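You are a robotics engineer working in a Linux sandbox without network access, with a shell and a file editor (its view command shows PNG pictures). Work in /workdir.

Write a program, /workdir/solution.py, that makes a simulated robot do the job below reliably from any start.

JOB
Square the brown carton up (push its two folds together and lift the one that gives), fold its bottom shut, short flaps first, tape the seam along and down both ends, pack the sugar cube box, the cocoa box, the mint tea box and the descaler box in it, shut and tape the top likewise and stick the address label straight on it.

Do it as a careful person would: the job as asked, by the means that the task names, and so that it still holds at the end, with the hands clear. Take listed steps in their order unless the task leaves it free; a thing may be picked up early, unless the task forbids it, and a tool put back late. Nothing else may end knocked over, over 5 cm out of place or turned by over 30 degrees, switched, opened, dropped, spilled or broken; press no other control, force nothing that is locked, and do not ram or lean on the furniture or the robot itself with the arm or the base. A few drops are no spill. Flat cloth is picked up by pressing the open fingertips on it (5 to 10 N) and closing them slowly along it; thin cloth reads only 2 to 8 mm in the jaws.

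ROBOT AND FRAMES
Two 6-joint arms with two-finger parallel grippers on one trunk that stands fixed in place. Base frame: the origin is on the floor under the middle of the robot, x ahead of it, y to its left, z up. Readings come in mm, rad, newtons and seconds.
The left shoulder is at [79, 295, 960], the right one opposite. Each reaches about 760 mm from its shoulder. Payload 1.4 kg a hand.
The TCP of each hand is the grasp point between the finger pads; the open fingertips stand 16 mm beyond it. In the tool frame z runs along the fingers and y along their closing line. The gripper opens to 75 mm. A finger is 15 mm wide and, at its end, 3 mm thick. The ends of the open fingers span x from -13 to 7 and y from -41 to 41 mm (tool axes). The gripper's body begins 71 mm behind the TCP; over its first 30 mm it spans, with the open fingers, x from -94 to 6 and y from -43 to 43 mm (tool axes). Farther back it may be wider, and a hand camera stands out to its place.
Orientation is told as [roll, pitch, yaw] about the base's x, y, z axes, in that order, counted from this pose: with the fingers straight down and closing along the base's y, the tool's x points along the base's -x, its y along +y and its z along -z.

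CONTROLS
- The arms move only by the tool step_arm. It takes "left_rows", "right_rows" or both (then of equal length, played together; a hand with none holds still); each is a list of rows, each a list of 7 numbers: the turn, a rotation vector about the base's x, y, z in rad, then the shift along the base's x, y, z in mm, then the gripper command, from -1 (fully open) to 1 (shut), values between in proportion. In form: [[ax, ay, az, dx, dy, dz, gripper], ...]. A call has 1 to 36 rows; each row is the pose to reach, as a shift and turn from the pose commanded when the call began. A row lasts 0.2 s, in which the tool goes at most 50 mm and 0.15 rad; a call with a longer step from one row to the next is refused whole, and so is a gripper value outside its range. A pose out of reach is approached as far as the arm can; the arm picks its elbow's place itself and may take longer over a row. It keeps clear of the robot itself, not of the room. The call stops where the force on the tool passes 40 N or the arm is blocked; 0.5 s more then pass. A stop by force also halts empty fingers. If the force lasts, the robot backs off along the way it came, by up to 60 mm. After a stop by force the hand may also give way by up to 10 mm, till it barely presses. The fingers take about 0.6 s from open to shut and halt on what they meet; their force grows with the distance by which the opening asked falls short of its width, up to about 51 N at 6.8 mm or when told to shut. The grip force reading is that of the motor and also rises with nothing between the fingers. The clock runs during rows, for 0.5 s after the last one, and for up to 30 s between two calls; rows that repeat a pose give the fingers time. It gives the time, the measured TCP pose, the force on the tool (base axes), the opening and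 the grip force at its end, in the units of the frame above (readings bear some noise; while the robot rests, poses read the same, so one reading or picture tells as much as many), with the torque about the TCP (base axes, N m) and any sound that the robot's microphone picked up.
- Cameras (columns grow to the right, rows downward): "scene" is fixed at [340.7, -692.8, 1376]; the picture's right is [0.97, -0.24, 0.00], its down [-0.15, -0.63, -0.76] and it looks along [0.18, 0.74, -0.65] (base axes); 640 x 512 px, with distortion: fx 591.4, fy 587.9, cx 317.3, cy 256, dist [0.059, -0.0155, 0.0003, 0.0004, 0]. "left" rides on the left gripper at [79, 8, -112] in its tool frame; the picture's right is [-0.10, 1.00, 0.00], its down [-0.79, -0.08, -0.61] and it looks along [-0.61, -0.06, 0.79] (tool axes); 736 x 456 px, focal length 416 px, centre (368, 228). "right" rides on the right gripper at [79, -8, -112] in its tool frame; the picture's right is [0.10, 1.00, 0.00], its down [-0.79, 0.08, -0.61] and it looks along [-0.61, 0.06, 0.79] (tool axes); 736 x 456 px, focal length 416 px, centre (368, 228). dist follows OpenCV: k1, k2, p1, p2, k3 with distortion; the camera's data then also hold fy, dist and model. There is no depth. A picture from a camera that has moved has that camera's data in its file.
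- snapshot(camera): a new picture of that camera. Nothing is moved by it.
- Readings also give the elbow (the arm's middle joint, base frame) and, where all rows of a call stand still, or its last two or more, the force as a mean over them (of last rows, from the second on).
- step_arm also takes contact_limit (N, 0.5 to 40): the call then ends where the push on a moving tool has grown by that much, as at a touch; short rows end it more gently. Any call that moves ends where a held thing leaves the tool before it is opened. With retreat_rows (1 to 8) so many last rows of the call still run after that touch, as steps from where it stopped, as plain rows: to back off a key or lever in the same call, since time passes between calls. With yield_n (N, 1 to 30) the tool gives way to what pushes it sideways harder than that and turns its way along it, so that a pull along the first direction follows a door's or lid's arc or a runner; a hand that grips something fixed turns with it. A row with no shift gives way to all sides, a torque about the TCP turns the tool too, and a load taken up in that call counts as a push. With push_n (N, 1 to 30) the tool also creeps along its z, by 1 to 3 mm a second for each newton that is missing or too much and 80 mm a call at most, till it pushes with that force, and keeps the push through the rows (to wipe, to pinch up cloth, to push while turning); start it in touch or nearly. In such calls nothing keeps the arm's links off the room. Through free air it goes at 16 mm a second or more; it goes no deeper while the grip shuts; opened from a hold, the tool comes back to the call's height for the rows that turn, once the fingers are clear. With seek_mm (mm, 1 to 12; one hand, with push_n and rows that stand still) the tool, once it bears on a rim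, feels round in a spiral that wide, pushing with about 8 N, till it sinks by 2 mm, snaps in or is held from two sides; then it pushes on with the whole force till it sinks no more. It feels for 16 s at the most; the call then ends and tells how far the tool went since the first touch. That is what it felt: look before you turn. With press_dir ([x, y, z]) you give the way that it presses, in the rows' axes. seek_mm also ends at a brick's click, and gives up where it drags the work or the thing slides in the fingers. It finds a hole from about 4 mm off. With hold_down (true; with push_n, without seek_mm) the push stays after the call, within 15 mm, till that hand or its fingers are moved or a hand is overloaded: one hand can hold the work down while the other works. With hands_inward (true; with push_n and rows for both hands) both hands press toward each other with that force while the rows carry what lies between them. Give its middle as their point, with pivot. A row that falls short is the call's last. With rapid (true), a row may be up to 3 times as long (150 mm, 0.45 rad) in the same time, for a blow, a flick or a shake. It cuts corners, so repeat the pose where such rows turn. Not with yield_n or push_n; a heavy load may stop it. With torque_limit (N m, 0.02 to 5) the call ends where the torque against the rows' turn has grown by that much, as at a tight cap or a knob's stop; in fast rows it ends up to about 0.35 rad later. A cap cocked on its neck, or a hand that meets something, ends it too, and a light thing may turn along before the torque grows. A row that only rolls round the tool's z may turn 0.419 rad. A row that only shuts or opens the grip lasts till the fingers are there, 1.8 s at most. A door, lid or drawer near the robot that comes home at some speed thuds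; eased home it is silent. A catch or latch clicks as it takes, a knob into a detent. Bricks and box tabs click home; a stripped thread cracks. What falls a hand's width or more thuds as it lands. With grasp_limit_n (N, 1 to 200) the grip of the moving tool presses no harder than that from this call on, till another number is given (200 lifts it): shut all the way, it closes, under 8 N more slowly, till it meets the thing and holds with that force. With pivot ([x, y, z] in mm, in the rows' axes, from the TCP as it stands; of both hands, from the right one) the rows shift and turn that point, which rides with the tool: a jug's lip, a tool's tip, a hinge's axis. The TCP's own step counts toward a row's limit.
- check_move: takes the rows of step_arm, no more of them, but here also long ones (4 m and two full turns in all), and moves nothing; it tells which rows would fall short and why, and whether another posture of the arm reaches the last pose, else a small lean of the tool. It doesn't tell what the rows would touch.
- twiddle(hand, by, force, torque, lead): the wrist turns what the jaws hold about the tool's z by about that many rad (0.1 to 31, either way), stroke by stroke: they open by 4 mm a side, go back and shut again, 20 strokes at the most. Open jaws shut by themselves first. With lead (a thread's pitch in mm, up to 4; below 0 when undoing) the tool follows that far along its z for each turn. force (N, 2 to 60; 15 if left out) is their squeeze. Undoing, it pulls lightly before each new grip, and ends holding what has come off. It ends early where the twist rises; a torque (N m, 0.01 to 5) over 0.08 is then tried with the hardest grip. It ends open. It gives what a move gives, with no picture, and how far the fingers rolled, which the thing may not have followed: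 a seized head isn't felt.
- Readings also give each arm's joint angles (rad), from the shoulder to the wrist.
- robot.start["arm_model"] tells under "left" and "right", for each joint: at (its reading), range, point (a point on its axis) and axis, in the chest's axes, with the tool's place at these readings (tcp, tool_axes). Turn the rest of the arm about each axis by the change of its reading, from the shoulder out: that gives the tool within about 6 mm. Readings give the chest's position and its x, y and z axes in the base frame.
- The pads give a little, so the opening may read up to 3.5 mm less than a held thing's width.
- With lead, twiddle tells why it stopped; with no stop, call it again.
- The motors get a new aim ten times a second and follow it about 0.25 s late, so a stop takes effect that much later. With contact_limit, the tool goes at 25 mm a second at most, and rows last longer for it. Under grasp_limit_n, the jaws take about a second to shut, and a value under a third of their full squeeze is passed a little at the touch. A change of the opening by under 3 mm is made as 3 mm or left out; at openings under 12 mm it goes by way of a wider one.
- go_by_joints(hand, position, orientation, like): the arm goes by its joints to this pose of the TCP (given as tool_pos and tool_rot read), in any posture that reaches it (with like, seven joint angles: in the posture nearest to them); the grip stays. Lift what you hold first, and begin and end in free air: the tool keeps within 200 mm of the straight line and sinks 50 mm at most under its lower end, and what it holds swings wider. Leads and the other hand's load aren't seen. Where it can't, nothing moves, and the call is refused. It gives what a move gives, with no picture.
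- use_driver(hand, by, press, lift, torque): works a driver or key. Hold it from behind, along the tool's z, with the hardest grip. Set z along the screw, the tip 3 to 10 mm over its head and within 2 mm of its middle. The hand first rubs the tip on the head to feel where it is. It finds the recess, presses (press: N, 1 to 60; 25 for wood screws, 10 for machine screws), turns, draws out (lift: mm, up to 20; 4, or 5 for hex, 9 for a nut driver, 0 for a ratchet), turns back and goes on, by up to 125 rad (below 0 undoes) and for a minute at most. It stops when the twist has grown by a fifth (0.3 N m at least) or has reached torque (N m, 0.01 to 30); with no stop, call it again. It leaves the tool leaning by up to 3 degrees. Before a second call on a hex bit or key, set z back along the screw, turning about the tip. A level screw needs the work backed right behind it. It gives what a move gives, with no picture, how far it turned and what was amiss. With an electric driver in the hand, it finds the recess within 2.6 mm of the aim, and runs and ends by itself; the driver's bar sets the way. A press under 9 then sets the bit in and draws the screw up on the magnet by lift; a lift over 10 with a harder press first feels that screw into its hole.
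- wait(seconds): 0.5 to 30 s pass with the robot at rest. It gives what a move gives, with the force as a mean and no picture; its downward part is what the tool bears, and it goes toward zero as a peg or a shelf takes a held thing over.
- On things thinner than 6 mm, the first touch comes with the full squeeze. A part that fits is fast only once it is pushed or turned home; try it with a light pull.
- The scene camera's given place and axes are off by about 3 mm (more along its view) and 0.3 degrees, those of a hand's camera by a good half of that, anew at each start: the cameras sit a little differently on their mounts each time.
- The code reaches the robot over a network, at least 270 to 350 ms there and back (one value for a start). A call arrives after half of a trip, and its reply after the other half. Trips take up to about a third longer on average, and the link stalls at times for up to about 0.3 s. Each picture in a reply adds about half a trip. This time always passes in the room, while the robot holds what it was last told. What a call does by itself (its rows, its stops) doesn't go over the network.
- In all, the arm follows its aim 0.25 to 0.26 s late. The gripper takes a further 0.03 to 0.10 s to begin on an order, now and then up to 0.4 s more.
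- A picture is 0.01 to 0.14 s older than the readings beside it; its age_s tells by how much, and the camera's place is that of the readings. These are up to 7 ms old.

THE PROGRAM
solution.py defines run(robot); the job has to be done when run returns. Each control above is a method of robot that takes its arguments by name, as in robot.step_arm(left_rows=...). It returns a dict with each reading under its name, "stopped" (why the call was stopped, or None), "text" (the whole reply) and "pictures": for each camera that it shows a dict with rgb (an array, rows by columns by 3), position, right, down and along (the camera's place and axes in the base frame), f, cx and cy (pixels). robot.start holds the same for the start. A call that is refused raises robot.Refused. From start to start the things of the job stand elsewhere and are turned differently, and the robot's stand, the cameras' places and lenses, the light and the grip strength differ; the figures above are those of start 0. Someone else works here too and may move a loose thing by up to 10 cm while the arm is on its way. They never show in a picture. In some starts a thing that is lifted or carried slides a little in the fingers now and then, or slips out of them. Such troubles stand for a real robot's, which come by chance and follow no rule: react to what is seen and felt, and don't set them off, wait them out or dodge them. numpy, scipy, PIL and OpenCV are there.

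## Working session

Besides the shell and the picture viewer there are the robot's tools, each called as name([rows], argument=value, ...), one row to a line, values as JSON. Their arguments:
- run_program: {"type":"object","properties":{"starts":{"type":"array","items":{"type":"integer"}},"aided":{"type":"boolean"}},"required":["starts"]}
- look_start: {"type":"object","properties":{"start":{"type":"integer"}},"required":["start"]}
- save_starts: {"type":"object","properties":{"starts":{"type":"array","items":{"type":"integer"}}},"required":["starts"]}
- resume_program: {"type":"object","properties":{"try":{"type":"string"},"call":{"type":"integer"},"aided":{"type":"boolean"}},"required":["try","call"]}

Start 0 reads:
clock: 0.0
left_tool_pos: [332.7, 213.8, 966.1]
left_tool_rot: [0.002, -0.005, -0.004]
left_wrist_force: [0.8, -0.3, 0.5]
left_wrist_torque: [0.0, -0.05, -0.02]
left_gripper_width: 75.0
left_grasp_force: 0.2
left_joint angles: [0.267, 0.209, 0.0, 1.648, 1.279, 1.574, 0.264]
left_elbow: [132.1, 280.1, 1218.0]
right_tool_pos: [269.5, -39.3, 967.7]
right_tool_rot: [0.016, 0.0, 0.002]
right_wrist_force: [-0.2, 0.0, -0.7]
right_wrist_torque: [0.02, 0.01, 0.01]
right_gripper_width: 75.0
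right_grasp_force: 0.1
right_joint angles: [0.794, 0.342, 0.0, 1.471, 1.316, 1.559, 0.792]
right_elbow: [136.1, -222.0, 1209.0]
chest position: [0.2, -0.1, 960.1]
chest axes: [[1.0, -0.0004, 0.0], [0.0004, 1.0, 0.0], [0.0, 0.0, 1.0]]
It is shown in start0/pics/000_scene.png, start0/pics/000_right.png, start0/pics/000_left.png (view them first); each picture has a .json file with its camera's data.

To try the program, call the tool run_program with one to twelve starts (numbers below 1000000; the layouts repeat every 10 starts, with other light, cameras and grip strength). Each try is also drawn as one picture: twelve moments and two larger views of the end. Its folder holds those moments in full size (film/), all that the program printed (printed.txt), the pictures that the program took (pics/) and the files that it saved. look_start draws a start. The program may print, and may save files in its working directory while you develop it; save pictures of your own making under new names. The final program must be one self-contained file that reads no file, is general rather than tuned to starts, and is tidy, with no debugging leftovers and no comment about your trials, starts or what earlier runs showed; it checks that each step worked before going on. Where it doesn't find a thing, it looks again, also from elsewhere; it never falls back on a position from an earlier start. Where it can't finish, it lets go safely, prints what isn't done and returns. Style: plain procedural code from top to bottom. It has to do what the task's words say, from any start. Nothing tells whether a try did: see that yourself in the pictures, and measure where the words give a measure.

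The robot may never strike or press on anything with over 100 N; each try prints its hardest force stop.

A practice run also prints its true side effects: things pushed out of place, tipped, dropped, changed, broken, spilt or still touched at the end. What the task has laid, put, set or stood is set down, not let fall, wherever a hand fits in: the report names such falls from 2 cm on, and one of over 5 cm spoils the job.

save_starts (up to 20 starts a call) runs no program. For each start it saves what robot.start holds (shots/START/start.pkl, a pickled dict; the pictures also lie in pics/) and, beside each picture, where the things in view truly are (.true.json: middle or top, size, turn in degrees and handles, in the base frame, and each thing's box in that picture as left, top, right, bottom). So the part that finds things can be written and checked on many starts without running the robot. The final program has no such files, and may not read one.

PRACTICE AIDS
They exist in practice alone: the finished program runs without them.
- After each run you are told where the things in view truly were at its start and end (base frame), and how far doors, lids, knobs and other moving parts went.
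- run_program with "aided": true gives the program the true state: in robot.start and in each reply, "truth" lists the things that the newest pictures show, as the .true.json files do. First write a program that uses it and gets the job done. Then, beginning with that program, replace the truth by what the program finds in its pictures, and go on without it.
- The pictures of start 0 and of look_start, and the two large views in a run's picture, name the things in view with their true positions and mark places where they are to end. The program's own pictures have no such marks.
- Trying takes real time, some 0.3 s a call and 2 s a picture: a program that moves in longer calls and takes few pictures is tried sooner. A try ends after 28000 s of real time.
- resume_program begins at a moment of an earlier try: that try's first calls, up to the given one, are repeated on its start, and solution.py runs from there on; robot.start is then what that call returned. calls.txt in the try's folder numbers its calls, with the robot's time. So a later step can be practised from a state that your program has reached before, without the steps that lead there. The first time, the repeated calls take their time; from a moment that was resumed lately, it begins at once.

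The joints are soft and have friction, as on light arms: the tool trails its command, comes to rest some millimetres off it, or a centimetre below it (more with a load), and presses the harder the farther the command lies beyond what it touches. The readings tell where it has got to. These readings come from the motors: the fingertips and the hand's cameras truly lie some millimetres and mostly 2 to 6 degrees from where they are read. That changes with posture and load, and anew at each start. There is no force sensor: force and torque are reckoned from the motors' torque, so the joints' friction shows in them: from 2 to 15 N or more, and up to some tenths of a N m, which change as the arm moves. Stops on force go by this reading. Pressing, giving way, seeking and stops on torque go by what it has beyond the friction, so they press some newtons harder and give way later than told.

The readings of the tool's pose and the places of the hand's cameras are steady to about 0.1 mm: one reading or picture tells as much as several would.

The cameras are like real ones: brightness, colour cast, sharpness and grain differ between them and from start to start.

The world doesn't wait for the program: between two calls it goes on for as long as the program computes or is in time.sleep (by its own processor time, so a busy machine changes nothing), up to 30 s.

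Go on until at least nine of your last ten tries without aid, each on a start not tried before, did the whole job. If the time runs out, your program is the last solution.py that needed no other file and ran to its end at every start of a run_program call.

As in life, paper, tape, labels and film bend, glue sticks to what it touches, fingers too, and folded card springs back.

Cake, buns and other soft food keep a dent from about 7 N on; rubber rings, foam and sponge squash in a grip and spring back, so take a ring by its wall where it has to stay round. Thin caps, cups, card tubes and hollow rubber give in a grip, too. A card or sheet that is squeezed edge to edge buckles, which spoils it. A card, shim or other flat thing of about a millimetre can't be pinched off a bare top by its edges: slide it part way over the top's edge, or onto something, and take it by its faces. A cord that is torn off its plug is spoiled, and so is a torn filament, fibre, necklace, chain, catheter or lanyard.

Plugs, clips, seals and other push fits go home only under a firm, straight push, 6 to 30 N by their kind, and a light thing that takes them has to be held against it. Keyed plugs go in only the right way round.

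```bash
cd /workdir; ls -laR . | head -50; cat start0/pics/*.json; nproc; free -g; python3 -V
```

```text
.:
total 16
drwxr-xr-x  4 agent agent 4096 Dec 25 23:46 .
drwxr-xr-x 22 root  root  4096 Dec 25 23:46 ..
drwxr-xr-x  2 agent agent 4096 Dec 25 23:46 pics
drwxr-xr-x  3 agent agent 4096 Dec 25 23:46 start0

./pics:
total 8
drwxr-xr-x 2 agent agent 4096 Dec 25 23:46 .
drwxr-xr-x 4 agent agent 4096 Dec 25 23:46 ..

./start0:
total 12
drwxr-xr-x 3 agent agent 4096 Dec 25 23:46 .
drwxr-xr-x 4 agent agent 4096 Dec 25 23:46 ..
drwxr-xr-x 2 agent agent 4096 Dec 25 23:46 pics

./start0/pics:
total 1276
drwxr-xr-x 2 agent agent   4096 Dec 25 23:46 .
drwxr-xr-x 3 agent agent   4096 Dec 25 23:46 ..
-rw-r--r-- 1 agent agent    193 Jan  1  1970 000_left.json
-rw-r--r-- 1 agent agent 434416 Jan  1  1970 000_left.png
-rw-r--r-- 1 agent agent    195 Jan  1  1970 000_right.json
-rw-r--r-- 1 agent agent 450262 Jan  1  1970 000_right.png
-rw-r--r-- 1 agent agent    270 Jan  1  1970 000_scene.json
-rw-r--r-- 1 agent agent 394670 Jan  1  1970 000_scene.png
{"position": [253.2, 221.4, 1077.5], "right": [0.0994, 0.995, 0.0007], "down": [0.7831, -0.0786, 0.617], "along": [0.614, -0.0608, -0.787], "f": 415.8, "cx": 368.0, "cy": 228.0, "age_s": 0.092}{"position": [189.1, -49.1, 1080.8], "right": [-0.101, 0.9948, 0.0149], "down": [0.7866, 0.0707, 0.6134], "along": [0.6092, 0.0737, -0.7895], "f": 415.8, "cx": 368.0, "cy": 228.0, "age_s": 0.091}{"position": [340.7, -692.8, 1376.0], "right": [0.9718, -0.2356, 0.0], "down": [-0.1532, -0.6317, -0.7599], "along": [0.179, 0.7385, -0.65], "f": 591.4, "cx": 317.3, "cy": 256.0, "fy": 587.9, "dist": [0.059, -0.0155, 0.0003, 0.0004, 0], "model": "radial", "age_s": 0.11}2
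               total        used        free      shared  buff/cache   available
Mem:               3           0           3           0           0           3
Swap:              0           0           0
Python 3.13.15
```

View /workdir/start0/pics/000_scene.png

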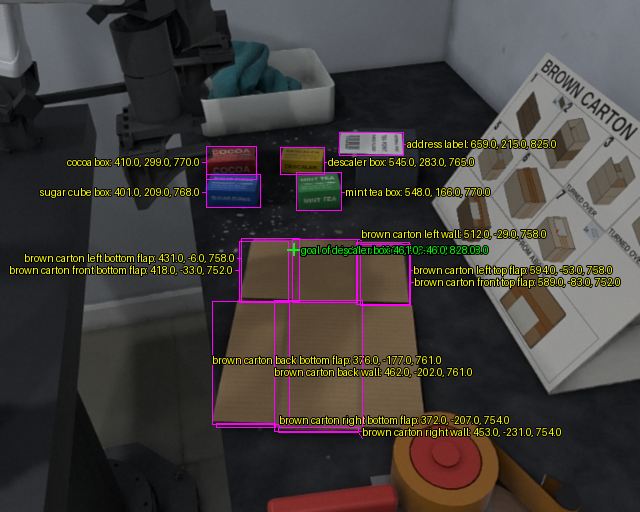

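View /workdir/start0/pics/000_right.png

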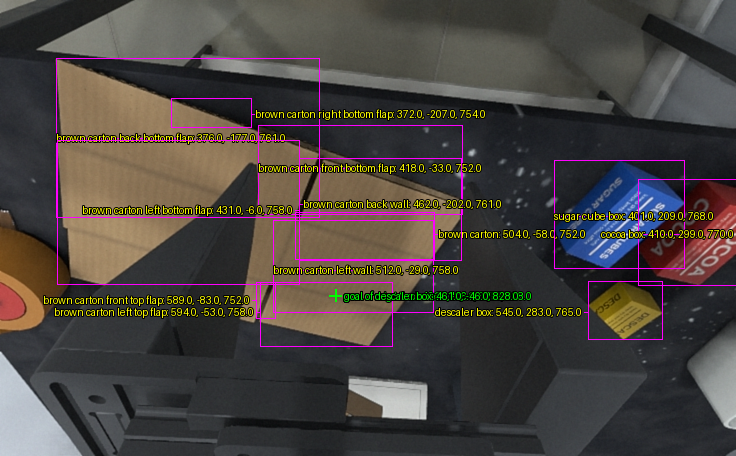

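View /workdir/start0/pics/000_left.png

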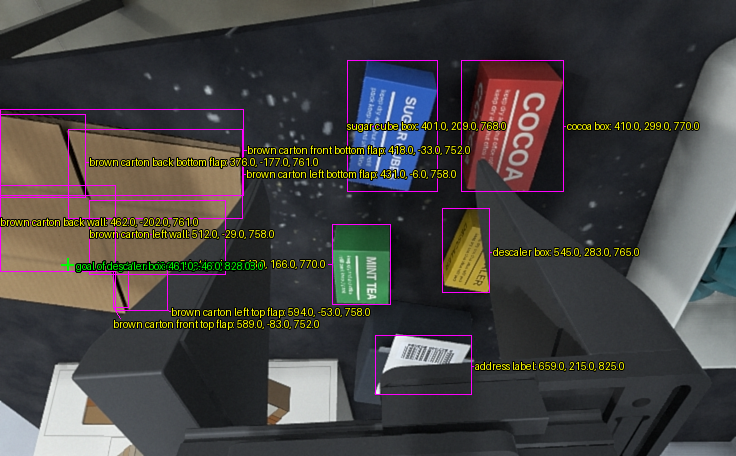

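save_starts(starts=[0,1,2,3,4,5,6,7,8,9])

```text
shots/0: start.pkl, pics/000_scene.true.json, pics/000_right.true.json, pics/000_left.true.json
shots/1: start.pkl, pics/000_scene.true.json, pics/000_right.true.json, pics/000_left.true.json
shots/2: start.pkl, pics/000_scene.true.json, pics/000_right.true.json, pics/000_left.true.json
shots/3: start.pkl, pics/000_scene.true.json, pics/000_right.true.json, pics/000_left.true.json
shots/4: start.pkl, pics/000_scene.true.json, pics/000_right.true.json, pics/000_left.true.json
shots/5: start.pkl, pics/000_scene.true.json, pics/000_right.true.json, pics/000_left.true.json
shots/6: start.pkl, pics/000_scene.true.json, pics/000_right.true.json, pics/000_left.true.json
shots/7: start.pkl, pics/000_scene.true.json, pics/000_right.true.json, pics/000_left.true.json
shots/8: start.pkl, pics/000_scene.true.json, pics/000_right.true.json, pics/000_left.true.json
shots/9: start.pkl, pics/000_scene.true.json, pics/000_right.true.json, pics/000_left.true.json
```

look_start(start=1)

```text
clock: 0.0
left_tool_pos: [329.1, 221.0, 966.9]
left_tool_rot: [0.002, -0.01, -0.003]
left_wrist_force: [0.4, -0.1, -0.4]
left_wrist_torque: [-0.01, 0.0, -0.01]
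left_gripper_width: 75.1
left_grasp_force: 0.0
left_joint angles: [0.25, 0.185, 0.0, 1.672, 1.274, 1.576, 0.246]
left_elbow: [127.1, 283.2, 1218.9]
right_tool_pos: [272.9, -39.6, 967.0]
right_tool_rot: [0.0, -0.019, 0.003]
right_wrist_force: [-0.2, 0.2, 0.1]
right_wrist_torque: [0.01, -0.01, -0.01]
right_gripper_width: 75.1
right_grasp_force: 0.0
right_joint angles: [0.799, 0.351, 0.0, 1.461, 1.318, 1.585, 0.794]
right_elbow: [136.9, -221.0, 1208.2]
chest position: [0.2, 0.0, 960.1]
chest axes: [[1.0, -0.0004, 0.0], [0.0004, 1.0, 0.0], [0.0, 0.0, 1.0]]
pictures: runs/002_start1/pics/000_scene.png, runs/002_start1/pics/000_right.png, runs/002_start1/pics/000_left.png
```

```bash
cd /workdir; python3 -c "
import json
d=json.load(open('shots/0/pics/000_scene.true.json'))
print(type(d))
for x in (d if isinstance(d,list) else d.items()): print(x)
print()
d=json.load(open('shots/0/pics/000_right.true.json'))
for x in (d if isinstance(d,list) else d.items()): print(x)
import pickle
s=pickle.load(open('shots/0/start.pkl','rb'))
for k,v in s.items():
    if k!='pictures': print(k,':',v)
print({k:{a:(b if a!='rgb' else b.shape) for a,b in v.items()} for k,v in s['pictures'].items()})
"; pip list 2>/dev/null; ls -R runs shots | head -40
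```

```text
<class 'dict'>
('time_s', 0.0)
('things', [{'name': 'brown carton', 'centre': [504.0, -58.0, 752.0], 'size': [210.0, 101.0, 4.0], 'yaw': -106.0, 'tilt': 0, 'foot_top_z': [750.0, 753.0]}, {'name': 'sugar cube box', 'centre': [401.0, 209.0, 768.0], 'size': [88.0, 52.0, 36.0], 'yaw': -18.0, 'tilt': 0, 'foot_top_z': [750.0, 786.0], 'box': [206, 174, 260, 207]}, {'name': 'brown carton inside', 'top': [461.0, -46.0, 828.0], 'size': [198.0, 138.0], 'yaw': -106.0}, {'name': 'cocoa box', 'centre': [410.0, 299.0, 770.0], 'size': [90.0, 50.0, 40.0], 'yaw': -9.0, 'tilt': 0, 'foot_top_z': [750.0, 790.0], 'box': [206, 146, 256, 179]}, {'name': 'mint tea box', 'centre': [548.0, 166.0, 770.0], 'size': [75.0, 54.0, 40.0], 'yaw': -7.0, 'tilt': 0, 'foot_top_z': [750.0, 790.0], 'box': [296, 172, 341, 210]}, {'name': 'descaler box', 'centre': [545.0, 283.0, 765.0], 'size': [80.0, 46.0, 30.0], 'yaw': -19.0, 'tilt': 0, 'foot_top_z': [750.0, 780.0], 'box': [280, 147, 324, 174]}, {'name': 'address label', 'centre': [659.0, 215.0, 825.0], 'size': [76.0, 114.0, 0.0], 'yaw': -108.0, 'tilt': 0, 'foot_top_z': [824.0, 826.0], 'box': [339, 132, 403, 155]}, {'name': 'brown carton front bottom flap', 'centre': [418.0, -33.0, 752.0], 'handles': [[399.0, 8.0, 752.0]], 'moves': 'turns', 'axis': [0.28, 0.96, 0.0], 'pivot': [455.0, -44.0, 752.0], 'now': 0.0, 'shut_open': [90.0, 0.0], 'box': [239, 241, 288, 302]}, {'name': 'brown carton left bottom flap', 'centre': [431.0, -6.0, 758.0], 'handles': [[395.0, -20.0, 759.0]], 'moves': 'turns', 'axis': [-0.28, -0.96, 0.03], 'pivot': [467.0, -16.0, 758.0], 'now': 0.0, 'shut_open': [90.0, 0.0], 'box': [241, 238, 299, 301]}, {'name': 'brown carton back bottom flap', 'centre': [376.0, -177.0, 761.0], 'handles': [[338.0, -202.0, 761.0]], 'moves': 'turns', 'axis':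 [-0.28, -0.96, 0.0], 'pivot': [413.0, -188.0, 761.0], 'now': 0.0, 'shut_open': [90.0, 0.0], 'box': [212, 301, 289, 424]}, {'name': 'brown carton right bottom flap', 'centre': [372.0, -207.0, 754.0], 'handles': [[350.0, -176.0, 754.0]], 'moves': 'turns', 'axis': [0.28, 0.96, -0.03], 'pivot': [408.0, -218.0, 754.0], 'now': -0.0, 'shut_open': [90.0, 0.0], 'box': [216, 423, 275, 427]}, {'name': 'brown carton left wall', 'centre': [512.0, -29.0, 758.0], 'moves': 'turns', 'axis': [-0.96, 0.28, 0.0], 'pivot': [491.0, -101.0, 759.0], 'now': 2.0, 'shut_open': [90.0, 0.0], 'box': [292, 239, 357, 302]}, {'name': 'brown carton back wall', 'centre': [462.0, -202.0, 761.0], 'moves': 'turns', 'axis': [-0.96, 0.28, 0.0], 'pivot': [432.0, -303.0, 759.0], 'now': 178.0, 'shut_open': [90.0, 0.0], 'box': [274, 300, 362, 431]}, {'name': 'brown carton right wall', 'centre': [453.0, -231.0, 754.0], 'moves': 'turns', 'axis': [-0.96, 0.28, 0.0], 'pivot': [474.0, -159.0, 753.0], 'now': 2.0, 'shut_open': [90.0, 0.0], 'box': [278, 427, 358, 432]}, {'name': 'brown carton left top flap', 'centre': [594.0, -53.0, 758.0], 'handles': [[622.0, -62.0, 758.0]], 'moves': 'turns', 'axis': [0.28, 0.96, -0.03], 'pivot': [557.0, -43.0, 758.0], 'now': 0.0, 'shut_open': [90.0, 0.0], 'box': [356, 242, 409, 304]}, {'name': 'brown carton front top flap', 'centre': [589.0, -83.0, 752.0], 'handles': [[618.0, -92.0, 752.0]], 'moves': 'turns', 'axis': [-0.28, -0.96, 0.0], 'pivot': [552.0, -73.0, 752.0], 'now': 0.0, 'shut_open': [90.0, 0.0], 'box': [360, 244, 410, 305]}])

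('time_s', 0.0)
('things', [{'name': 'brown carton', 'centre': [504.0, -58.0, 752.0], 'size': [210.0, 101.0, 4.0], 'yaw': -106.0, 'tilt': 0, 'foot_top_z': [750.0, 753.0], 'box': [295, 212, 434, 259]}, {'name': 'sugar cube box', 'centre': [401.0, 209.0, 768.0], 'size': [88.0, 52.0, 36.0], 'yaw': -18.0, 'tilt': 0, 'foot_top_z': [750.0, 786.0], 'box': [554, 160, 684, 268]}, {'name': 'brown carton inside', 'top': [461.0, -46.0, 828.0], 'size': [198.0, 138.0], 'yaw': -106.0}, {'name': 'cocoa box', 'centre': [410.0, 299.0, 770.0], 'size': [90.0, 50.0, 40.0], 'yaw': -9.0, 'tilt': 0, 'foot_top_z': [750.0, 790.0], 'box': [638, 179, 736, 285]}, {'name': 'mint tea box', 'centre': [548.0, 166.0, 770.0], 'size': [75.0, 54.0, 40.0], 'yaw': -7.0, 'tilt': 0, 'foot_top_z': [750.0, 790.0]}, {'name': 'descaler box', 'centre': [545.0, 283.0, 765.0], 'size': [80.0, 46.0, 30.0], 'yaw': -19.0, 'tilt': 0, 'foot_top_z': [750.0, 780.0], 'box': [588, 281, 662, 339]}, {'name': 'address label', 'centre': [659.0, 215.0, 825.0], 'size': [76.0, 114.0, 0.0], 'yaw': -108.0, 'tilt': 0, 'foot_top_z': [824.0, 826.0]}, {'name': 'brown carton front bottom flap', 'centre': [418.0, -33.0, 752.0], 'handles': [[399.0, 8.0, 752.0]], 'moves': 'turns', 'axis': [0.28, 0.96, 0.0], 'pivot': [455.0, -44.0, 752.0], 'now': 0.0, 'shut_open': [90.0, 0.0], 'box': [258, 125, 462, 214]}, {'name': 'brown carton left bottom flap', 'centre': [431.0, -6.0, 758.0], 'handles': [[395.0, -20.0, 759.0]], 'moves': 'turns', 'axis': [-0.28, -0.96, 0.03], 'pivot': [467.0, -16.0, 758.0], 'now': 0.0, 'shut_open': [90.0, 0.0], 'box': [299, 158, 461, 260]}, {'name': 'brown carton back bottom flap', 'centre': [376.0, -177.0, 761.0], 'handles': [[338.0, -202.0, 761.0]], 'moves': 'turns', 'axis': [-0.28, -0.96, 0.0], 'pivot': [413.0, -188.0, 761.0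], 'now': 0.0, 'shut_open': [90.0, 0.0], 'box': [56, 58, 319, 217]}, {'name': 'brown carton right bottom flap', 'centre': [372.0, -207.0, 754.0], 'handles': [[350.0, -176.0, 754.0]], 'moves': 'turns', 'axis': [0.28, 0.96, -0.03], 'pivot': [408.0, -218.0, 754.0], 'now': -0.0, 'shut_open': [90.0, 0.0], 'box': [171, 98, 251, 127]}, {'name': 'brown carton left wall', 'centre': [512.0, -29.0, 758.0], 'moves': 'turns', 'axis': [-0.96, 0.28, 0.0], 'pivot': [491.0, -101.0, 759.0], 'now': 2.0, 'shut_open': [90.0, 0.0], 'box': [273, 220, 433, 312]}, {'name': 'brown carton back wall', 'centre': [462.0, -202.0, 761.0], 'moves': 'turns', 'axis': [-0.96, 0.28, 0.0], 'pivot': [432.0, -303.0, 759.0], 'now': 178.0, 'shut_open': [90.0, 0.0], 'box': [57, 140, 299, 284]}, {'name': 'brown carton right wall', 'centre': [453.0, -231.0, 754.0], 'moves': 'turns', 'axis': [-0.96, 0.28, 0.0], 'pivot': [474.0, -159.0, 753.0], 'now': 2.0, 'shut_open': [90.0, 0.0]}, {'name': 'brown carton left top flap', 'centre': [594.0, -53.0, 758.0], 'handles': [[622.0, -62.0, 758.0]], 'moves': 'turns', 'axis': [0.28, 0.96, -0.03], 'pivot': [557.0, -43.0, 758.0], 'now': 0.0, 'shut_open': [90.0, 0.0], 'box': [260, 282, 392, 346]}, {'name': 'brown carton front top flap', 'centre': [589.0, -83.0, 752.0], 'handles': [[618.0, -92.0, 752.0]], 'moves': 'turns', 'axis': [-0.28, -0.96, 0.0], 'pivot': [552.0, -73.0, 752.0], 'now': 0.0, 'shut_open': [90.0, 0.0], 'box': [256, 282, 275, 318]}])
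stopped : None
text : clock: 0.0
left_tool_pos: [332.7, 213.8, 966.1]
left_tool_rot: [0.002, -0.005, -0.004]
left_wrist_force: [0.8, -0.3, 0.5]
left_wrist_torque: [0.0, -0.05, -0.02]
left_gripper_width: 75.0
left_grasp_force: 0.2
left_joint angles: [0.267, 0.209, 0.0, 1.648, 1.279, 1.574, 0.264]
left_elbow: [132.1, 280.1, 1218.0]
right_tool_pos: [269.5, -39.3, 967.7]
right_tool_rot: [0.016, 0.0, 0.002]
right_wrist_force: [-0.2, 0.0, -0.7]
right_wrist_torque: [0.02, 0.01, 0.01]
right_gripper_width: 75.0
right_grasp_force: 0.1
right_joint angles: [0.794, 0.342, 0.0, 1.471, 1.316, 1.559, 0.792]
right_elbow: [136.1, -222.0, 1209.0]
chest position: [0.2, -0.1, 960.1]
chest axes: [[1.0, -0.0004, 0.0], [0.0004, 1.0, 0.0], [0.0, 0.0, 1.0]]
clock : 0.0
left_tool_pos : [332.7, 213.8, 966.1]
left_tool_rot : [0.002, -0.005, -0.004]
left_wrist_force : [0.8, -0.3, 0.5]
left_wrist_torque : [0.0, -0.05, -0.02]
left_gripper_width : 75.0
left_grasp_force : 0.2
left_joint angles : [0.267, 0.209, 0.0, 1.648, 1.279, 1.574, 0.264]
left_elbow : [132.1, 280.1, 1218.0]
right_tool_pos : [269.5, -39.3, 967.7]
right_tool_rot : [0.016, 0.0, 0.002]
right_wrist_force : [-0.2, 0.0, -0.7]
right_wrist_torque : [0.02, 0.01, 0.01]
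right_gripper_width : 75.0
right_grasp_force : 0.1
right_joint angles : [0.794, 0.342, 0.0, 1.471, 1.316, 1.559, 0.792]
right_elbow : [136.1, -222.0, 1209.0]
chest position : [0.2, -0.1, 960.1]
chest axes : [[1.0, -0.0004, 0.0], [0.0004, 1.0, 0.0], [0.0, 0.0, 1.0]]
arm_model : {'left': {'at': [0.26721, 0.20944, 0.0, 1.64777, 1.27915, 1.57341, 0.26424], 'range': [[-2.58309, 3.01942], [-1.53589, 2.05949], [0.0, 0.0], [0.03491, 3.05433], [-1.53589, 1.53589], [0.03491, 3.10669], [-2.05949, 2.05949]], 'point': [[60.0, 300.0, -40.9], [79.3, 294.7, 0.0], [79.3, 294.7, 0.0], [132.2, 280.2, 258.2], [375.3, 213.7, 246.6], [413.8, 203.2, 172.8], [375.9, 213.7, 137.3]], 'axis': [[0.0, 0.0, -1.0], [0.264, 0.9645, 0.0], [0.0, 0.0, 0.0], [0.264, 0.9645, 0.0], [0.264, 0.9645, 0.0], [0.9645, -0.264, 0.0053], [-0.0058, -0.0011, 1.0]], 'slides': [False, False, False, False, False, False, False], 'tcp': [332.6, 213.9, 6.0], 'tool_axes': [[-1.0, 0.0028, -0.0058], [0.0028, 1.0, 0.0011], [0.0058, 0.0011, -1.0]]}, 'right': {'at': [0.79482, 0.34261, 0.0, 1.47149, 1.31598, 1.55945, 0.79203], 'range': [[-2.58309, 3.01942], [-1.53589, 2.05949], [0.0, 0.0], [0.03491, 3.05433], [-1.53589, 1.53589], [0.03491, 3.10669], [-2.05949, 2.05949]], 'point': [[60.0, -300.0, -40.9], [74.0, -285.7, 0.0], [74.0, -285.7, 0.0], [136.1, -222.4, 248.7], [312.8, -42.4, 247.8], [341.1, -13.6, 174.3], [313.4, -41.2, 138.6]], 'axis': [[0.0, 0.0, 1.0], [-0.7138, 0.7004, 0.0], [0.0, 0.0, 0.0], [-0.7138, 0.7004, 0.0], [-0.7138, 0.7004, 0.0], [-0.7004, -0.7137, -0.0115], [-0.0001, 0.0162, -0.9999]], 'slides': [False, False, False, False, False, False, False], 'tcp': [269.4, -39.2, 7.6], 'tool_axes': [[-1.0, -0.003, 0.0], [-0.003, 0.9999, 0.0162], [-0.0001, 0.0162, -0.9999]]}}
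{'scene': {'position': array([ 340.7, -692.8, 1376. ]), 'right': array([ 0.9718, -0.2356,  0.    ]), 'down': array([-0.1532, -0.6317, -0.7599]), 'along': array([ 0.179 ,  0.7385, -0.65  ]), 'f': 591.4, 'cx': 317.3, 'cy': 256.0, 'fy': 587.9, 'dist': array([ 0.059 , -0.0155,  0.0003,  0.0004,  0.    ]), 'model': 'radial', 'age_s': 0.11, 'rgb': (512, 640, 3)}, 'right': {'position': array([ 189.1,  -49.1, 1080.8]), 'right': array([-0.101 ,  0.9948,  0.0149]), 'down': array([0.7866, 0.0707, 0.6134]), 'along': array([ 0.6092,  0.0737, -0.7895]), 'f': 415.8, 'cx': 368.0, 'cy': 228.0, 'age_s': 0.091, 'rgb': (456, 736, 3)}, 'left': {'position': array([ 253.2,  221.4, 1077.5]), 'right': array([9.94e-02, 9.95e-01, 7.00e-04]), 'down': array([ 0.7831, -0.0786,  0.617 ]), 'along': array([ 0.614 , -0.0608, -0.787 ]), 'f': 415.8, 'cx': 368.0, 'cy': 228.0, 'age_s': 0.092, 'rgb': (456, 736, 3)}}
runs:
002_start1

runs/002_start1:
pics

runs/002_start1/pics:
000_left.json
000_left.png
000_right.json
000_right.png
000_scene.json
000_scene.png

shots:
0
1
2
3
4
5
6
7
8
9

shots/0:
pics
start.pkl

shots/0/pics:
000_left.json
000_left.png
000_left.true.json
000_right.json
000_right.png
000_right.true.json
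000_scene.json
000_scene.png
000_scene.true.json
```

```bash
cd /workdir; mkdir -p tmp; python3 -c "
from PIL import Image
ims=[Image.open(f'shots/{i}/pics/000_scene.png') for i in range(10)]
for k in range(3):
    W=Image.new('RGB',(1280,1024))
    for j,im in enumerate(ims[4*k:4*k+4]): W.paste(im,((j%2)*640,(j//2)*512))
    W.save(f'tmp/scenes{k}.png')
"
```

```text
(no output)
```

View /workdir/tmp/scenes0.png

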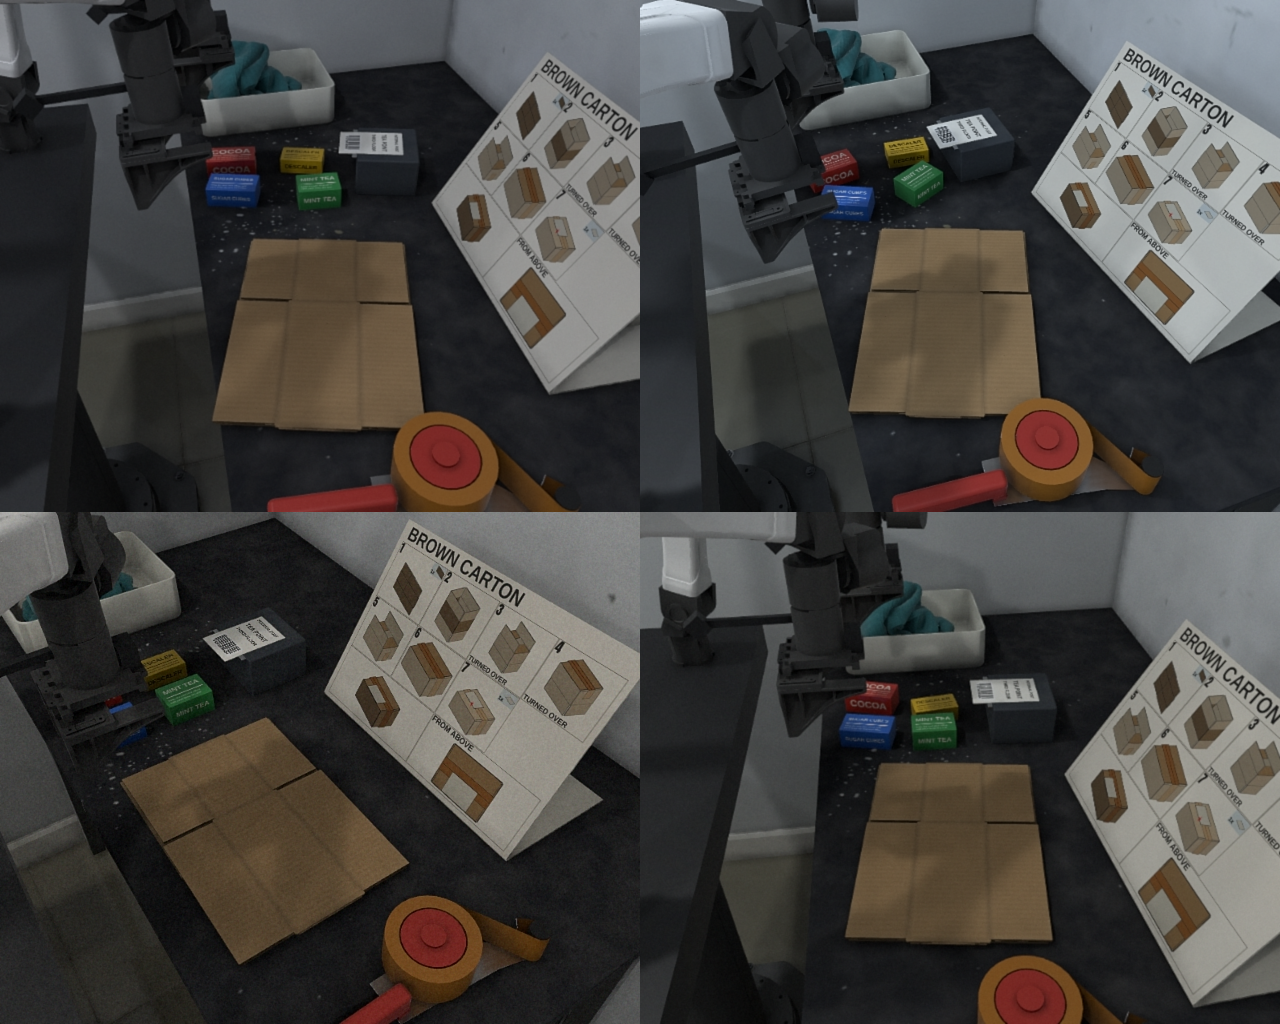

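View /workdir/tmp/scenes1.png

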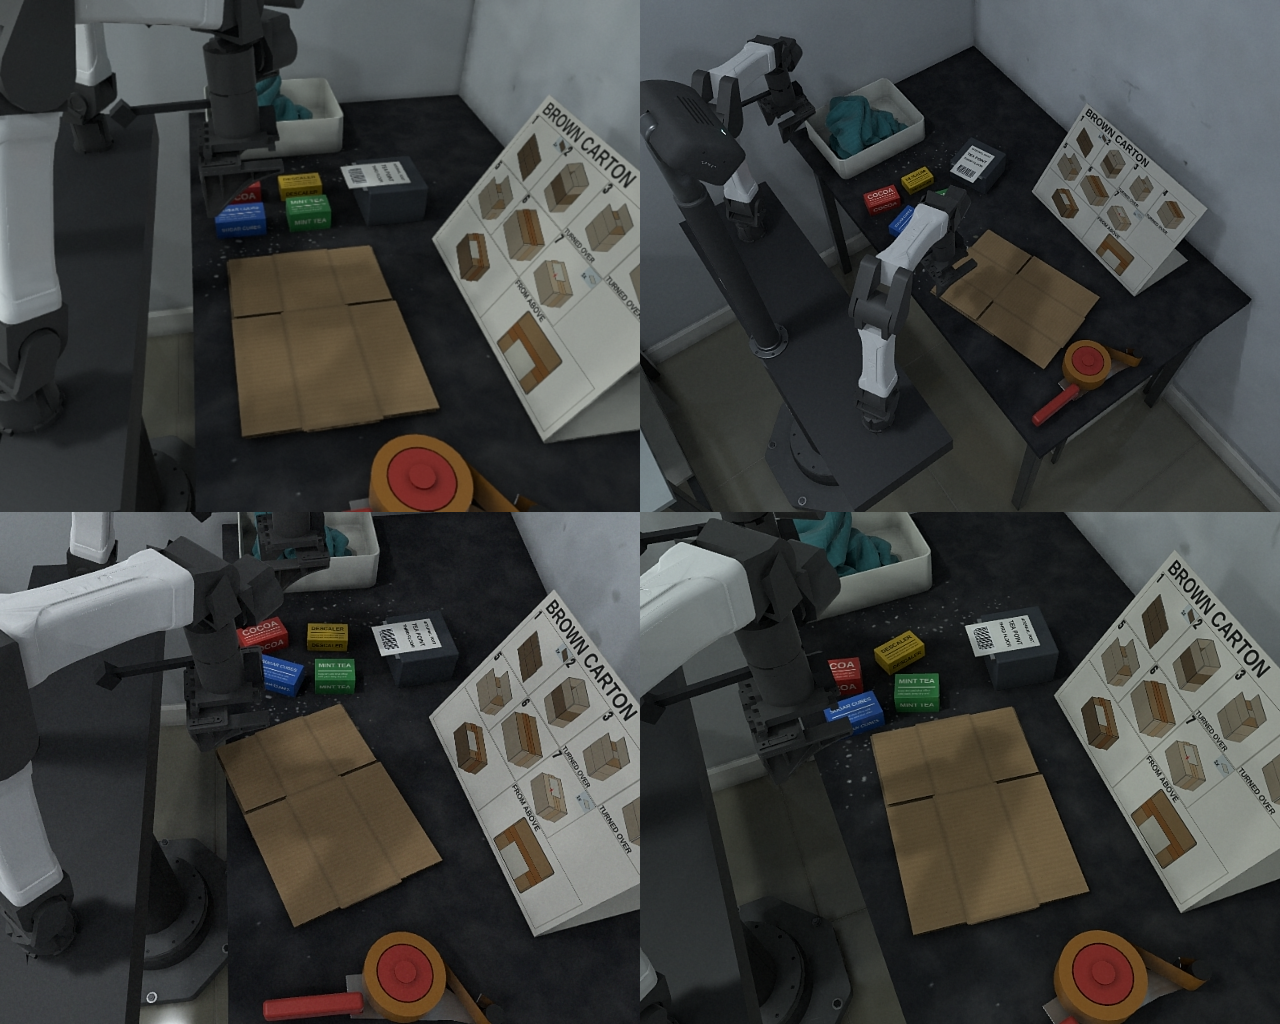

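```bash
cd /workdir; python3 -c "
import json,pickle
for i in range(10):
    s=pickle.load(open(f'shots/{i}/start.pkl','rb'))
    c=s['pictures']['scene']
    print('---',i,c['position'],c['along'],c['f'],c['rgb'].shape,c.get('dist'), s['left_tool_pos'],s['right_tool_pos'], s['pictures']['left']['f'], s['pictures']['left']['rgb'].shape)
    seen={}
    for cam in ['scene','left','right']:
        d=json.load(open(f'shots/{i}/pics/000_{cam}.true.json'))
        for t in d['things']: seen[t['name']]=t
    for n,t in seen.items():
        if 'flap' in n or 'wall' in n: continue
        print('  ',{k:v for k,v in t.items() if k!='box'})
"
```

```text
--- 0 [ 340.7 -692.8 1376. ] [ 0.179   0.7385 -0.65  ] 591.4 (512, 640, 3) [ 0.059  -0.0155  0.0003  0.0004  0.    ] [332.7, 213.8, 966.1] [269.5, -39.3, 967.7] 415.8 (456, 736, 3)
   {'name': 'brown carton', 'centre': [504.0, -58.0, 752.0], 'size': [210.0, 101.0, 4.0], 'yaw': -106.0, 'tilt': 0, 'foot_top_z': [750.0, 753.0]}
   {'name': 'sugar cube box', 'centre': [401.0, 209.0, 768.0], 'size': [88.0, 52.0, 36.0], 'yaw': -18.0, 'tilt': 0, 'foot_top_z': [750.0, 786.0]}
   {'name': 'brown carton inside', 'top': [461.0, -46.0, 828.0], 'size': [198.0, 138.0], 'yaw': -106.0}
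   {'name': 'cocoa box', 'centre': [410.0, 299.0, 770.0], 'size': [90.0, 50.0, 40.0], 'yaw': -9.0, 'tilt': 0, 'foot_top_z': [750.0, 790.0]}
   {'name': 'mint tea box', 'centre': [548.0, 166.0, 770.0], 'size': [75.0, 54.0, 40.0], 'yaw': -7.0, 'tilt': 0, 'foot_top_z': [750.0, 790.0]}
   {'name': 'descaler box', 'centre': [545.0, 283.0, 765.0], 'size': [80.0, 46.0, 30.0], 'yaw': -19.0, 'tilt': 0, 'foot_top_z': [750.0, 780.0]}
   {'name': 'address label', 'centre': [659.0, 215.0, 825.0], 'size': [76.0, 114.0, 0.0], 'yaw': -108.0, 'tilt': 0, 'foot_top_z': [824.0, 826.0]}
--- 1 [ 324.9 -592.9 1450.8] [ 0.2316  0.6513 -0.7226] 575.5 (512, 640, 3) [ 0.059  -0.0155  0.0003  0.0004  0.    ] [329.1, 221.0, 966.9] [272.9, -39.6, 967.0] 415.8 (456, 736, 3)
   {'name': 'sugar cube box', 'centre': [404.0, 217.0, 768.0], 'size': [88.0, 52.0, 36.0], 'yaw': -25.0, 'tilt': 0, 'foot_top_z': [750.0, 786.0]}
   {'name': 'brown carton inside', 'top': [485.0, 19.0, 828.0], 'size': [198.0, 138.0], 'yaw': -111.0}
   {'name': 'cocoa box', 'centre': [395.0, 318.0, 770.0], 'size': [90.0, 50.0, 40.0], 'yaw': 11.0, 'tilt': 0, 'foot_top_z': [750.0, 790.0]}
   {'name': 'mint tea box', 'centre': [541.0, 225.0, 770.0], 'size': [75.0, 54.0, 40.0], 'yaw': 28.0, 'tilt': 0, 'foot_top_z': [750.0, 790.0]}
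   {'name': 'descaler box', 'centre': [549.0, 333.0, 765.0], 'size': [80.0, 46.0, 30.0], 'yaw': -4.0, 'tilt': 0, 'foot_top_z': [750.0, 780.0]}
   {'name': 'address label', 'centre': [646.0, 282.0, 825.0], 'size': [76.0, 114.0, 0.0], 'yaw': -89.0, 'tilt': 0, 'foot_top_z': [824.0, 826.0]}
   {'name': 'label feeder', 'centre': [672.0, 283.0, 787.0], 'size': [120.0, 118.0, 75.0], 'yaw': -89.0, 'tilt': 0, 'foot_top_z': [750.0, 825.0]}
--- 2 [ 196.9 -556.8 1465.8] [ 0.3915  0.5728 -0.7202] 658.5 (512, 640, 3) [ 0.059  -0.0155  0.0003  0.0004  0.    ] [287.5, 273.1, 1031.0] [272.0, 9.5, 967.7] 415.8 (456, 736, 3)
   {'name': 'brown carton', 'centre': [455.0, 44.0, 752.0], 'size': [210.0, 101.0, 4.0], 'yaw': -90.0, 'tilt': 0, 'foot_top_z': [750.0, 753.0]}
   {'name': 'sugar cube box', 'centre': [360.0, 244.0, 768.0], 'size': [88.0, 52.0, 36.0], 'yaw': 0.0, 'tilt': 0, 'foot_top_z': [750.0, 786.0]}
   {'name': 'brown carton inside', 'top': [410.0, 44.0, 828.0], 'size': [198.0, 138.0], 'yaw': -90.0}
   {'name': 'cocoa box', 'centre': [360.0, 344.0, 770.0], 'size': [90.0, 50.0, 40.0], 'yaw': 0.0, 'tilt': 0, 'foot_top_z': [750.0, 790.0]}
   {'name': 'mint tea box', 'centre': [485.0, 244.0, 770.0], 'size': [75.0, 54.0, 40.0], 'yaw': 0.0, 'tilt': 0, 'foot_top_z': [750.0, 790.0]}
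   {'name': 'descaler box', 'centre': [485.0, 344.0, 765.0], 'size': [80.0, 46.0, 30.0], 'yaw': 0.0, 'tilt': 0, 'foot_top_z': [750.0, 780.0]}
   {'name': 'address label', 'centre': [614.0, 269.0, 825.0], 'size': [76.0, 114.0, 0.0], 'yaw': -90.0, 'tilt': 0, 'foot_top_z': [824.0, 826.0]}
--- 3 [ 388.9 -762.5 1403.8] [ 0.1071  0.7767 -0.6207] 623.1 (512, 640, 3) [ 0.059  -0.0155  0.0003  0.0004  0.    ] [341.1, 200.6, 966.5] [269.9, -55.6, 967.3] 415.8 (456, 736, 3)
   {'name': 'brown carton', 'centre': [481.0, -40.0, 752.0], 'size': [210.0, 101.0, 4.0], 'yaw': -99.0, 'tilt': 0, 'foot_top_z': [750.0, 753.0]}
   {'name': 'sugar cube box', 'centre': [356.0, 161.0, 768.0], 'size': [88.0, 52.0, 36.0], 'yaw': -14.0, 'tilt': 0, 'foot_top_z': [750.0, 786.0]}
   {'name': 'brown carton inside', 'top': [437.0, -33.0, 828.0], 'size': [198.0, 138.0], 'yaw': -99.0}
   {'name': 'cocoa box', 'centre': [366.0, 270.0, 770.0], 'size': [90.0, 50.0, 40.0], 'yaw': -18.0, 'tilt': 0, 'foot_top_z': [750.0, 790.0]}
   {'name': 'mint tea box', 'centre': [470.0, 143.0, 770.0], 'size': [75.0, 54.0, 40.0], 'yaw': -1.0, 'tilt': 0, 'foot_top_z': [750.0, 790.0]}
   {'name': 'descaler box', 'centre': [480.0, 221.0, 765.0], 'size': [80.0, 46.0, 30.0], 'yaw': 7.0, 'tilt': 0, 'foot_top_z': [750.0, 780.0]}
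   {'name': 'address label', 'centre': [599.0, 174.0, 825.0], 'size': [76.0, 114.0, 0.0], 'yaw': -95.0, 'tilt': 0, 'foot_top_z': [824.0, 826.0]}
   {'name': 'label feeder', 'centre': [625.0, 172.0, 787.0], 'size': [120.0, 118.0, 75.0], 'yaw': -95.0, 'tilt': 0, 'foot_top_z': [750.0, 825.0]}
   {'name': 'teal t-shirt', 'centre': [437.0, 493.0, 799.0], 'corners': [[367.0, 404.0, 758.0], [582.0, 426.0, 762.0], [509.0, 601.0, 765.0], [362.0, 556.0, 817.0]], 'top_z': 900.0, 'own_corners': [[445.0, 400.0, 758.0], [419.0, 503.0, 757.0], [561.0, 412.0, 767.0], [378.0, 425.0, 756.0]], 'lies_open': 0.12, 'neck': [469.0, 601.0, 759.0]}
--- 4 [ 290.3 -744.8 1391. ] [ 0.1371  0.7642 -0.6302] 591.7 (512, 640, 3) [ 0.059  -0.0155  0.0003  0.0004  0.    ] [296.1, 161.5, 1000.9] [268.8, -59.8, 967.3] 415.8 (456, 736, 3)
   {'name': 'brown carton', 'centre': [405.0, -56.0, 752.0], 'size': [210.0, 101.0, 4.0], 'yaw': -90.0, 'tilt': 0, 'foot_top_z': [750.0, 753.0]}
   {'name': 'sugar cube box', 'centre': [310.0, 144.0, 768.0], 'size': [88.0, 52.0, 36.0], 'yaw': 0.0, 'tilt': 0, 'foot_top_z': [750.0, 786.0]}
   {'name': 'brown carton inside', 'top': [360.0, -56.0, 828.0], 'size': [198.0, 138.0], 'yaw': -90.0}
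   {'name': 'cocoa box', 'centre': [310.0, 244.0, 770.0], 'size': [90.0, 50.0, 40.0], 'yaw': 0.0, 'tilt': 0, 'foot_top_z': [750.0, 790.0]}
   {'name': 'mint tea box', 'centre': [435.0, 144.0, 770.0], 'size': [75.0, 54.0, 40.0], 'yaw': 0.0, 'tilt': 0, 'foot_top_z': [750.0, 790.0]}
   {'name': 'descaler box', 'centre': [435.0, 244.0, 765.0], 'size': [80.0, 46.0, 30.0], 'yaw': 0.0, 'tilt': 0, 'foot_top_z': [750.0, 780.0]}
   {'name': 'address label', 'centre': [564.0, 169.0, 825.0], 'size': [76.0, 114.0, 0.0], 'yaw': -90.0, 'tilt': 0, 'foot_top_z': [824.0, 826.0]}
--- 5 [ -98.  -804.4 2282.7] [ 0.3162  0.4397 -0.8406] 677.4 (512, 640, 3) [ 0.059  -0.0155  0.0003  0.0004  0.    ] [248.7, 479.6, 964.7] [304.5, -136.1, 967.2] 415.8 (456, 736, 3)
   {'name': 'brown carton', 'centre': [508.0, -119.0, 752.0], 'size': [210.0, 101.0, 4.0], 'yaw': -74.0, 'tilt': 0, 'foot_top_z': [750.0, 753.0]}
   {'name': 'sugar cube box', 'centre': [424.0, 153.0, 768.0], 'size': [88.0, 52.0, 36.0], 'yaw': 20.0, 'tilt': 0, 'foot_top_z': [750.0, 786.0]}
   {'name': 'brown carton inside', 'top': [465.0, -131.0, 828.0], 'size': [198.0, 138.0], 'yaw': -74.0}
   {'name': 'cocoa box', 'centre': [412.0, 259.0, 770.0], 'size': [90.0, 50.0, 40.0], 'yaw': -13.0, 'tilt': 0, 'foot_top_z': [750.0, 790.0]}
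   {'name': 'mint tea box', 'centre': [537.0, 156.0, 770.0], 'size': [75.0, 54.0, 40.0], 'yaw': -15.0, 'tilt': 0, 'foot_top_z': [750.0, 790.0]}
   {'name': 'descaler box', 'centre': [534.0, 264.0, 765.0], 'size': [80.0, 46.0, 30.0], 'yaw': -2.0, 'tilt': 0, 'foot_top_z': [750.0, 780.0]}
   {'name': 'address label', 'centre': [668.0, 182.0, 825.0], 'size': [76.0, 114.0, 0.0], 'yaw': -69.0, 'tilt': 0, 'foot_top_z': [824.0, 826.0]}
   {'name': 'teal t-shirt', 'centre': [488.0, 492.0, 799.0], 'corners': [[417.0, 404.0, 758.0], [632.0, 426.0, 762.0], [559.0, 601.0, 765.0], [412.0, 556.0, 817.0]], 'top_z': 900.0, 'own_corners': [[495.0, 400.0, 758.0], [470.0, 503.0, 757.0], [611.0, 412.0, 767.0], [428.0, 425.0, 756.0]], 'lies_open': 0.12, 'neck': [519.0, 601.0, 759.0]}
   {'name': 'kit crate', 'centre': [510.0, 501.0, 792.0], 'size': [290.0, 220.0, 85.0], 'yaw': 0.0, 'tilt': 0, 'foot_top_z': [750.0, 835.0]}
--- 6 [ 373.5 -560.1 1600.1] [ 0.0537  0.5364 -0.8422] 574.3 (512, 640, 3) [ 0.059  -0.0155  0.0003  0.0004  0.    ] [370.7, 231.8, 966.9] [267.1, -65.7, 966.5] 415.8 (456, 736, 3)
   {'name': 'brown carton', 'centre': [404.0, -16.0, 752.0], 'size': [210.0, 101.0, 4.0], 'yaw': -71.0, 'tilt': 0, 'foot_top_z': [750.0, 753.0]}
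   {'name': 'sugar cube box', 'centre': [374.0, 192.0, 768.0], 'size': [88.0, 52.0, 36.0], 'yaw': -26.0, 'tilt': 0, 'foot_top_z': [750.0, 786.0]}
   {'name': 'brown carton inside', 'top': [362.0, -31.0, 828.0], 'size': [198.0, 138.0], 'yaw': -71.0}
   {'name': 'cocoa box', 'centre': [349.0, 292.0, 770.0], 'size': [90.0, 50.0, 40.0], 'yaw': 20.0, 'tilt': 0, 'foot_top_z': [750.0, 790.0]}
   {'name': 'mint tea box', 'centre': [481.0, 179.0, 770.0], 'size': [75.0, 54.0, 40.0], 'yaw': -5.0, 'tilt': 0, 'foot_top_z': [750.0, 790.0]}
   {'name': 'descaler box', 'centre': [480.0, 288.0, 765.0], 'size': [80.0, 46.0, 30.0], 'yaw': -7.0, 'tilt': 0, 'foot_top_z': [750.0, 780.0]}
   {'name': 'address label', 'centre': [618.0, 214.0, 825.0], 'size': [76.0, 114.0, 0.0], 'yaw': -84.0, 'tilt': 0, 'foot_top_z': [824.0, 826.0]}
--- 7 [ 321.6 -533.7 1574.9] [ 0.2088  0.5073 -0.8361] 604.8 (512, 640, 3) [ 0.059  -0.0155  0.0003  0.0004  0.    ] [298.3, 149.6, 1014.9] [269.6, -58.6, 993.7] 415.8 (456, 736, 3)
   {'name': 'brown carton', 'centre': [528.0, -33.0, 752.0], 'size': [210.0, 101.0, 4.0], 'yaw': -98.0, 'tilt': 0, 'foot_top_z': [750.0, 753.0]}
   {'name': 'sugar cube box', 'centre': [405.0, 127.0, 768.0], 'size': [88.0, 52.0, 36.0], 'yaw': 2.0, 'tilt': 0, 'foot_top_z': [750.0, 786.0]}
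   {'name': 'brown carton inside', 'top': [484.0, -27.0, 828.0], 'size': [198.0, 138.0], 'yaw': -98.0}
   {'name': 'cocoa box', 'centre': [400.0, 220.0, 770.0], 'size': [90.0, 50.0, 40.0], 'yaw': -14.0, 'tilt': 0, 'foot_top_z': [750.0, 790.0]}
   {'name': 'mint tea box', 'centre': [521.0, 132.0, 770.0], 'size': [75.0, 54.0, 40.0], 'yaw': -21.0, 'tilt': 0, 'foot_top_z': [750.0, 790.0]}
   {'name': 'descaler box', 'centre': [527.0, 240.0, 765.0], 'size': [80.0, 46.0, 30.0], 'yaw': 16.0, 'tilt': 0, 'foot_top_z': [750.0, 780.0]}
   {'name': 'address label', 'centre': [688.0, 152.0, 825.0], 'size': [76.0, 114.0, 0.0], 'yaw': -100.0, 'tilt': 0, 'foot_top_z': [824.0, 826.0]}
--- 8 [ 375.4 -703.3 1374.9] [ 0.0673  0.78   -0.6222] 563.1 (512, 640, 3) [ 0.059  -0.0155  0.0003  0.0004  0.    ] [309.1, 247.0, 1013.9] [271.6, -0.9, 967.4] 415.8 (456, 736, 3)
   {'name': 'brown carton', 'centre': [417.0, -5.0, 752.0], 'size': [210.0, 101.0, 4.0], 'yaw': -76.0, 'tilt': 0, 'foot_top_z': [750.0, 753.0]}
   {'name': 'sugar cube box', 'centre': [326.0, 263.0, 768.0], 'size': [88.0, 52.0, 36.0], 'yaw': -11.0, 'tilt': 0, 'foot_top_z': [750.0, 786.0]}
   {'name': 'brown carton inside', 'top': [374.0, -16.0, 828.0], 'size': [198.0, 138.0], 'yaw': -76.0}
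   {'name': 'cocoa box', 'centre': [288.0, 351.0, 770.0], 'size': [90.0, 50.0, 40.0], 'yaw': 13.0, 'tilt': 0, 'foot_top_z': [750.0, 790.0]}
   {'name': 'mint tea box', 'centre': [460.0, 238.0, 770.0], 'size': [75.0, 54.0, 40.0], 'yaw': 13.0, 'tilt': 0, 'foot_top_z': [750.0, 790.0]}
   {'name': 'descaler box', 'centre': [415.0, 369.0, 765.0], 'size': [80.0, 46.0, 30.0], 'yaw': -14.0, 'tilt': 0, 'foot_top_z': [750.0, 780.0]}
   {'name': 'address label', 'centre': [554.0, 250.0, 825.0], 'size': [76.0, 114.0, 0.0], 'yaw': -87.0, 'tilt': 0, 'foot_top_z': [824.0, 826.0]}
--- 9 [ 409.3 -643.6 1524.5] [ 0.061   0.6316 -0.7729] 590.9 (512, 640, 3) [ 0.059  -0.0155  0.0003  0.0004  0.    ] [320.3, 275.0, 1006.0] [267.6, -39.7, 966.7] 415.8 (456, 736, 3)
   {'name': 'brown carton', 'centre': [457.0, -44.0, 752.0], 'size': [210.0, 101.0, 4.0], 'yaw': -97.0, 'tilt': 0, 'foot_top_z': [750.0, 753.0]}
   {'name': 'sugar cube box', 'centre': [348.0, 178.0, 768.0], 'size': [88.0, 52.0, 36.0], 'yaw': -21.0, 'tilt': 0, 'foot_top_z': [750.0, 786.0]}
   {'name': 'brown carton inside', 'top': [412.0, -38.0, 828.0], 'size': [198.0, 138.0], 'yaw': -97.0}
   {'name': 'cocoa box', 'centre': [351.0, 278.0, 770.0], 'size': [90.0, 50.0, 40.0], 'yaw': 5.0, 'tilt': 0, 'foot_top_z': [750.0, 790.0]}
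   {'name': 'mint tea box', 'centre': [507.0, 197.0, 770.0], 'size': [75.0, 54.0, 40.0], 'yaw': -14.0, 'tilt': 0, 'foot_top_z': [750.0, 790.0]}
   {'name': 'descaler box', 'centre': [509.0, 302.0, 765.0], 'size': [80.0, 46.0, 30.0], 'yaw': 36.0, 'tilt': 0, 'foot_top_z': [750.0, 780.0]}
   {'name': 'address label', 'centre': [631.0, 236.0, 825.0], 'size': [76.0, 114.0, 0.0], 'yaw': -85.0, 'tilt': 0, 'foot_top_z': [824.0, 826.0]}
   {'name': 'teal t-shirt', 'centre': [438.0, 542.0, 799.0], 'corners': [[367.0, 454.0, 758.0], [582.0, 476.0, 762.0], [509.0, 651.0, 765.0], [362.0, 606.0, 817.0]], 'top_z': 900.0, 'own_corners': [[445.0, 450.0, 758.0], [420.0, 553.0, 757.0], [562.0, 462.0, 767.0], [378.0, 475.0, 756.0]], 'lies_open': 0.12, 'neck': [469.0, 651.0, 759.0]}
```

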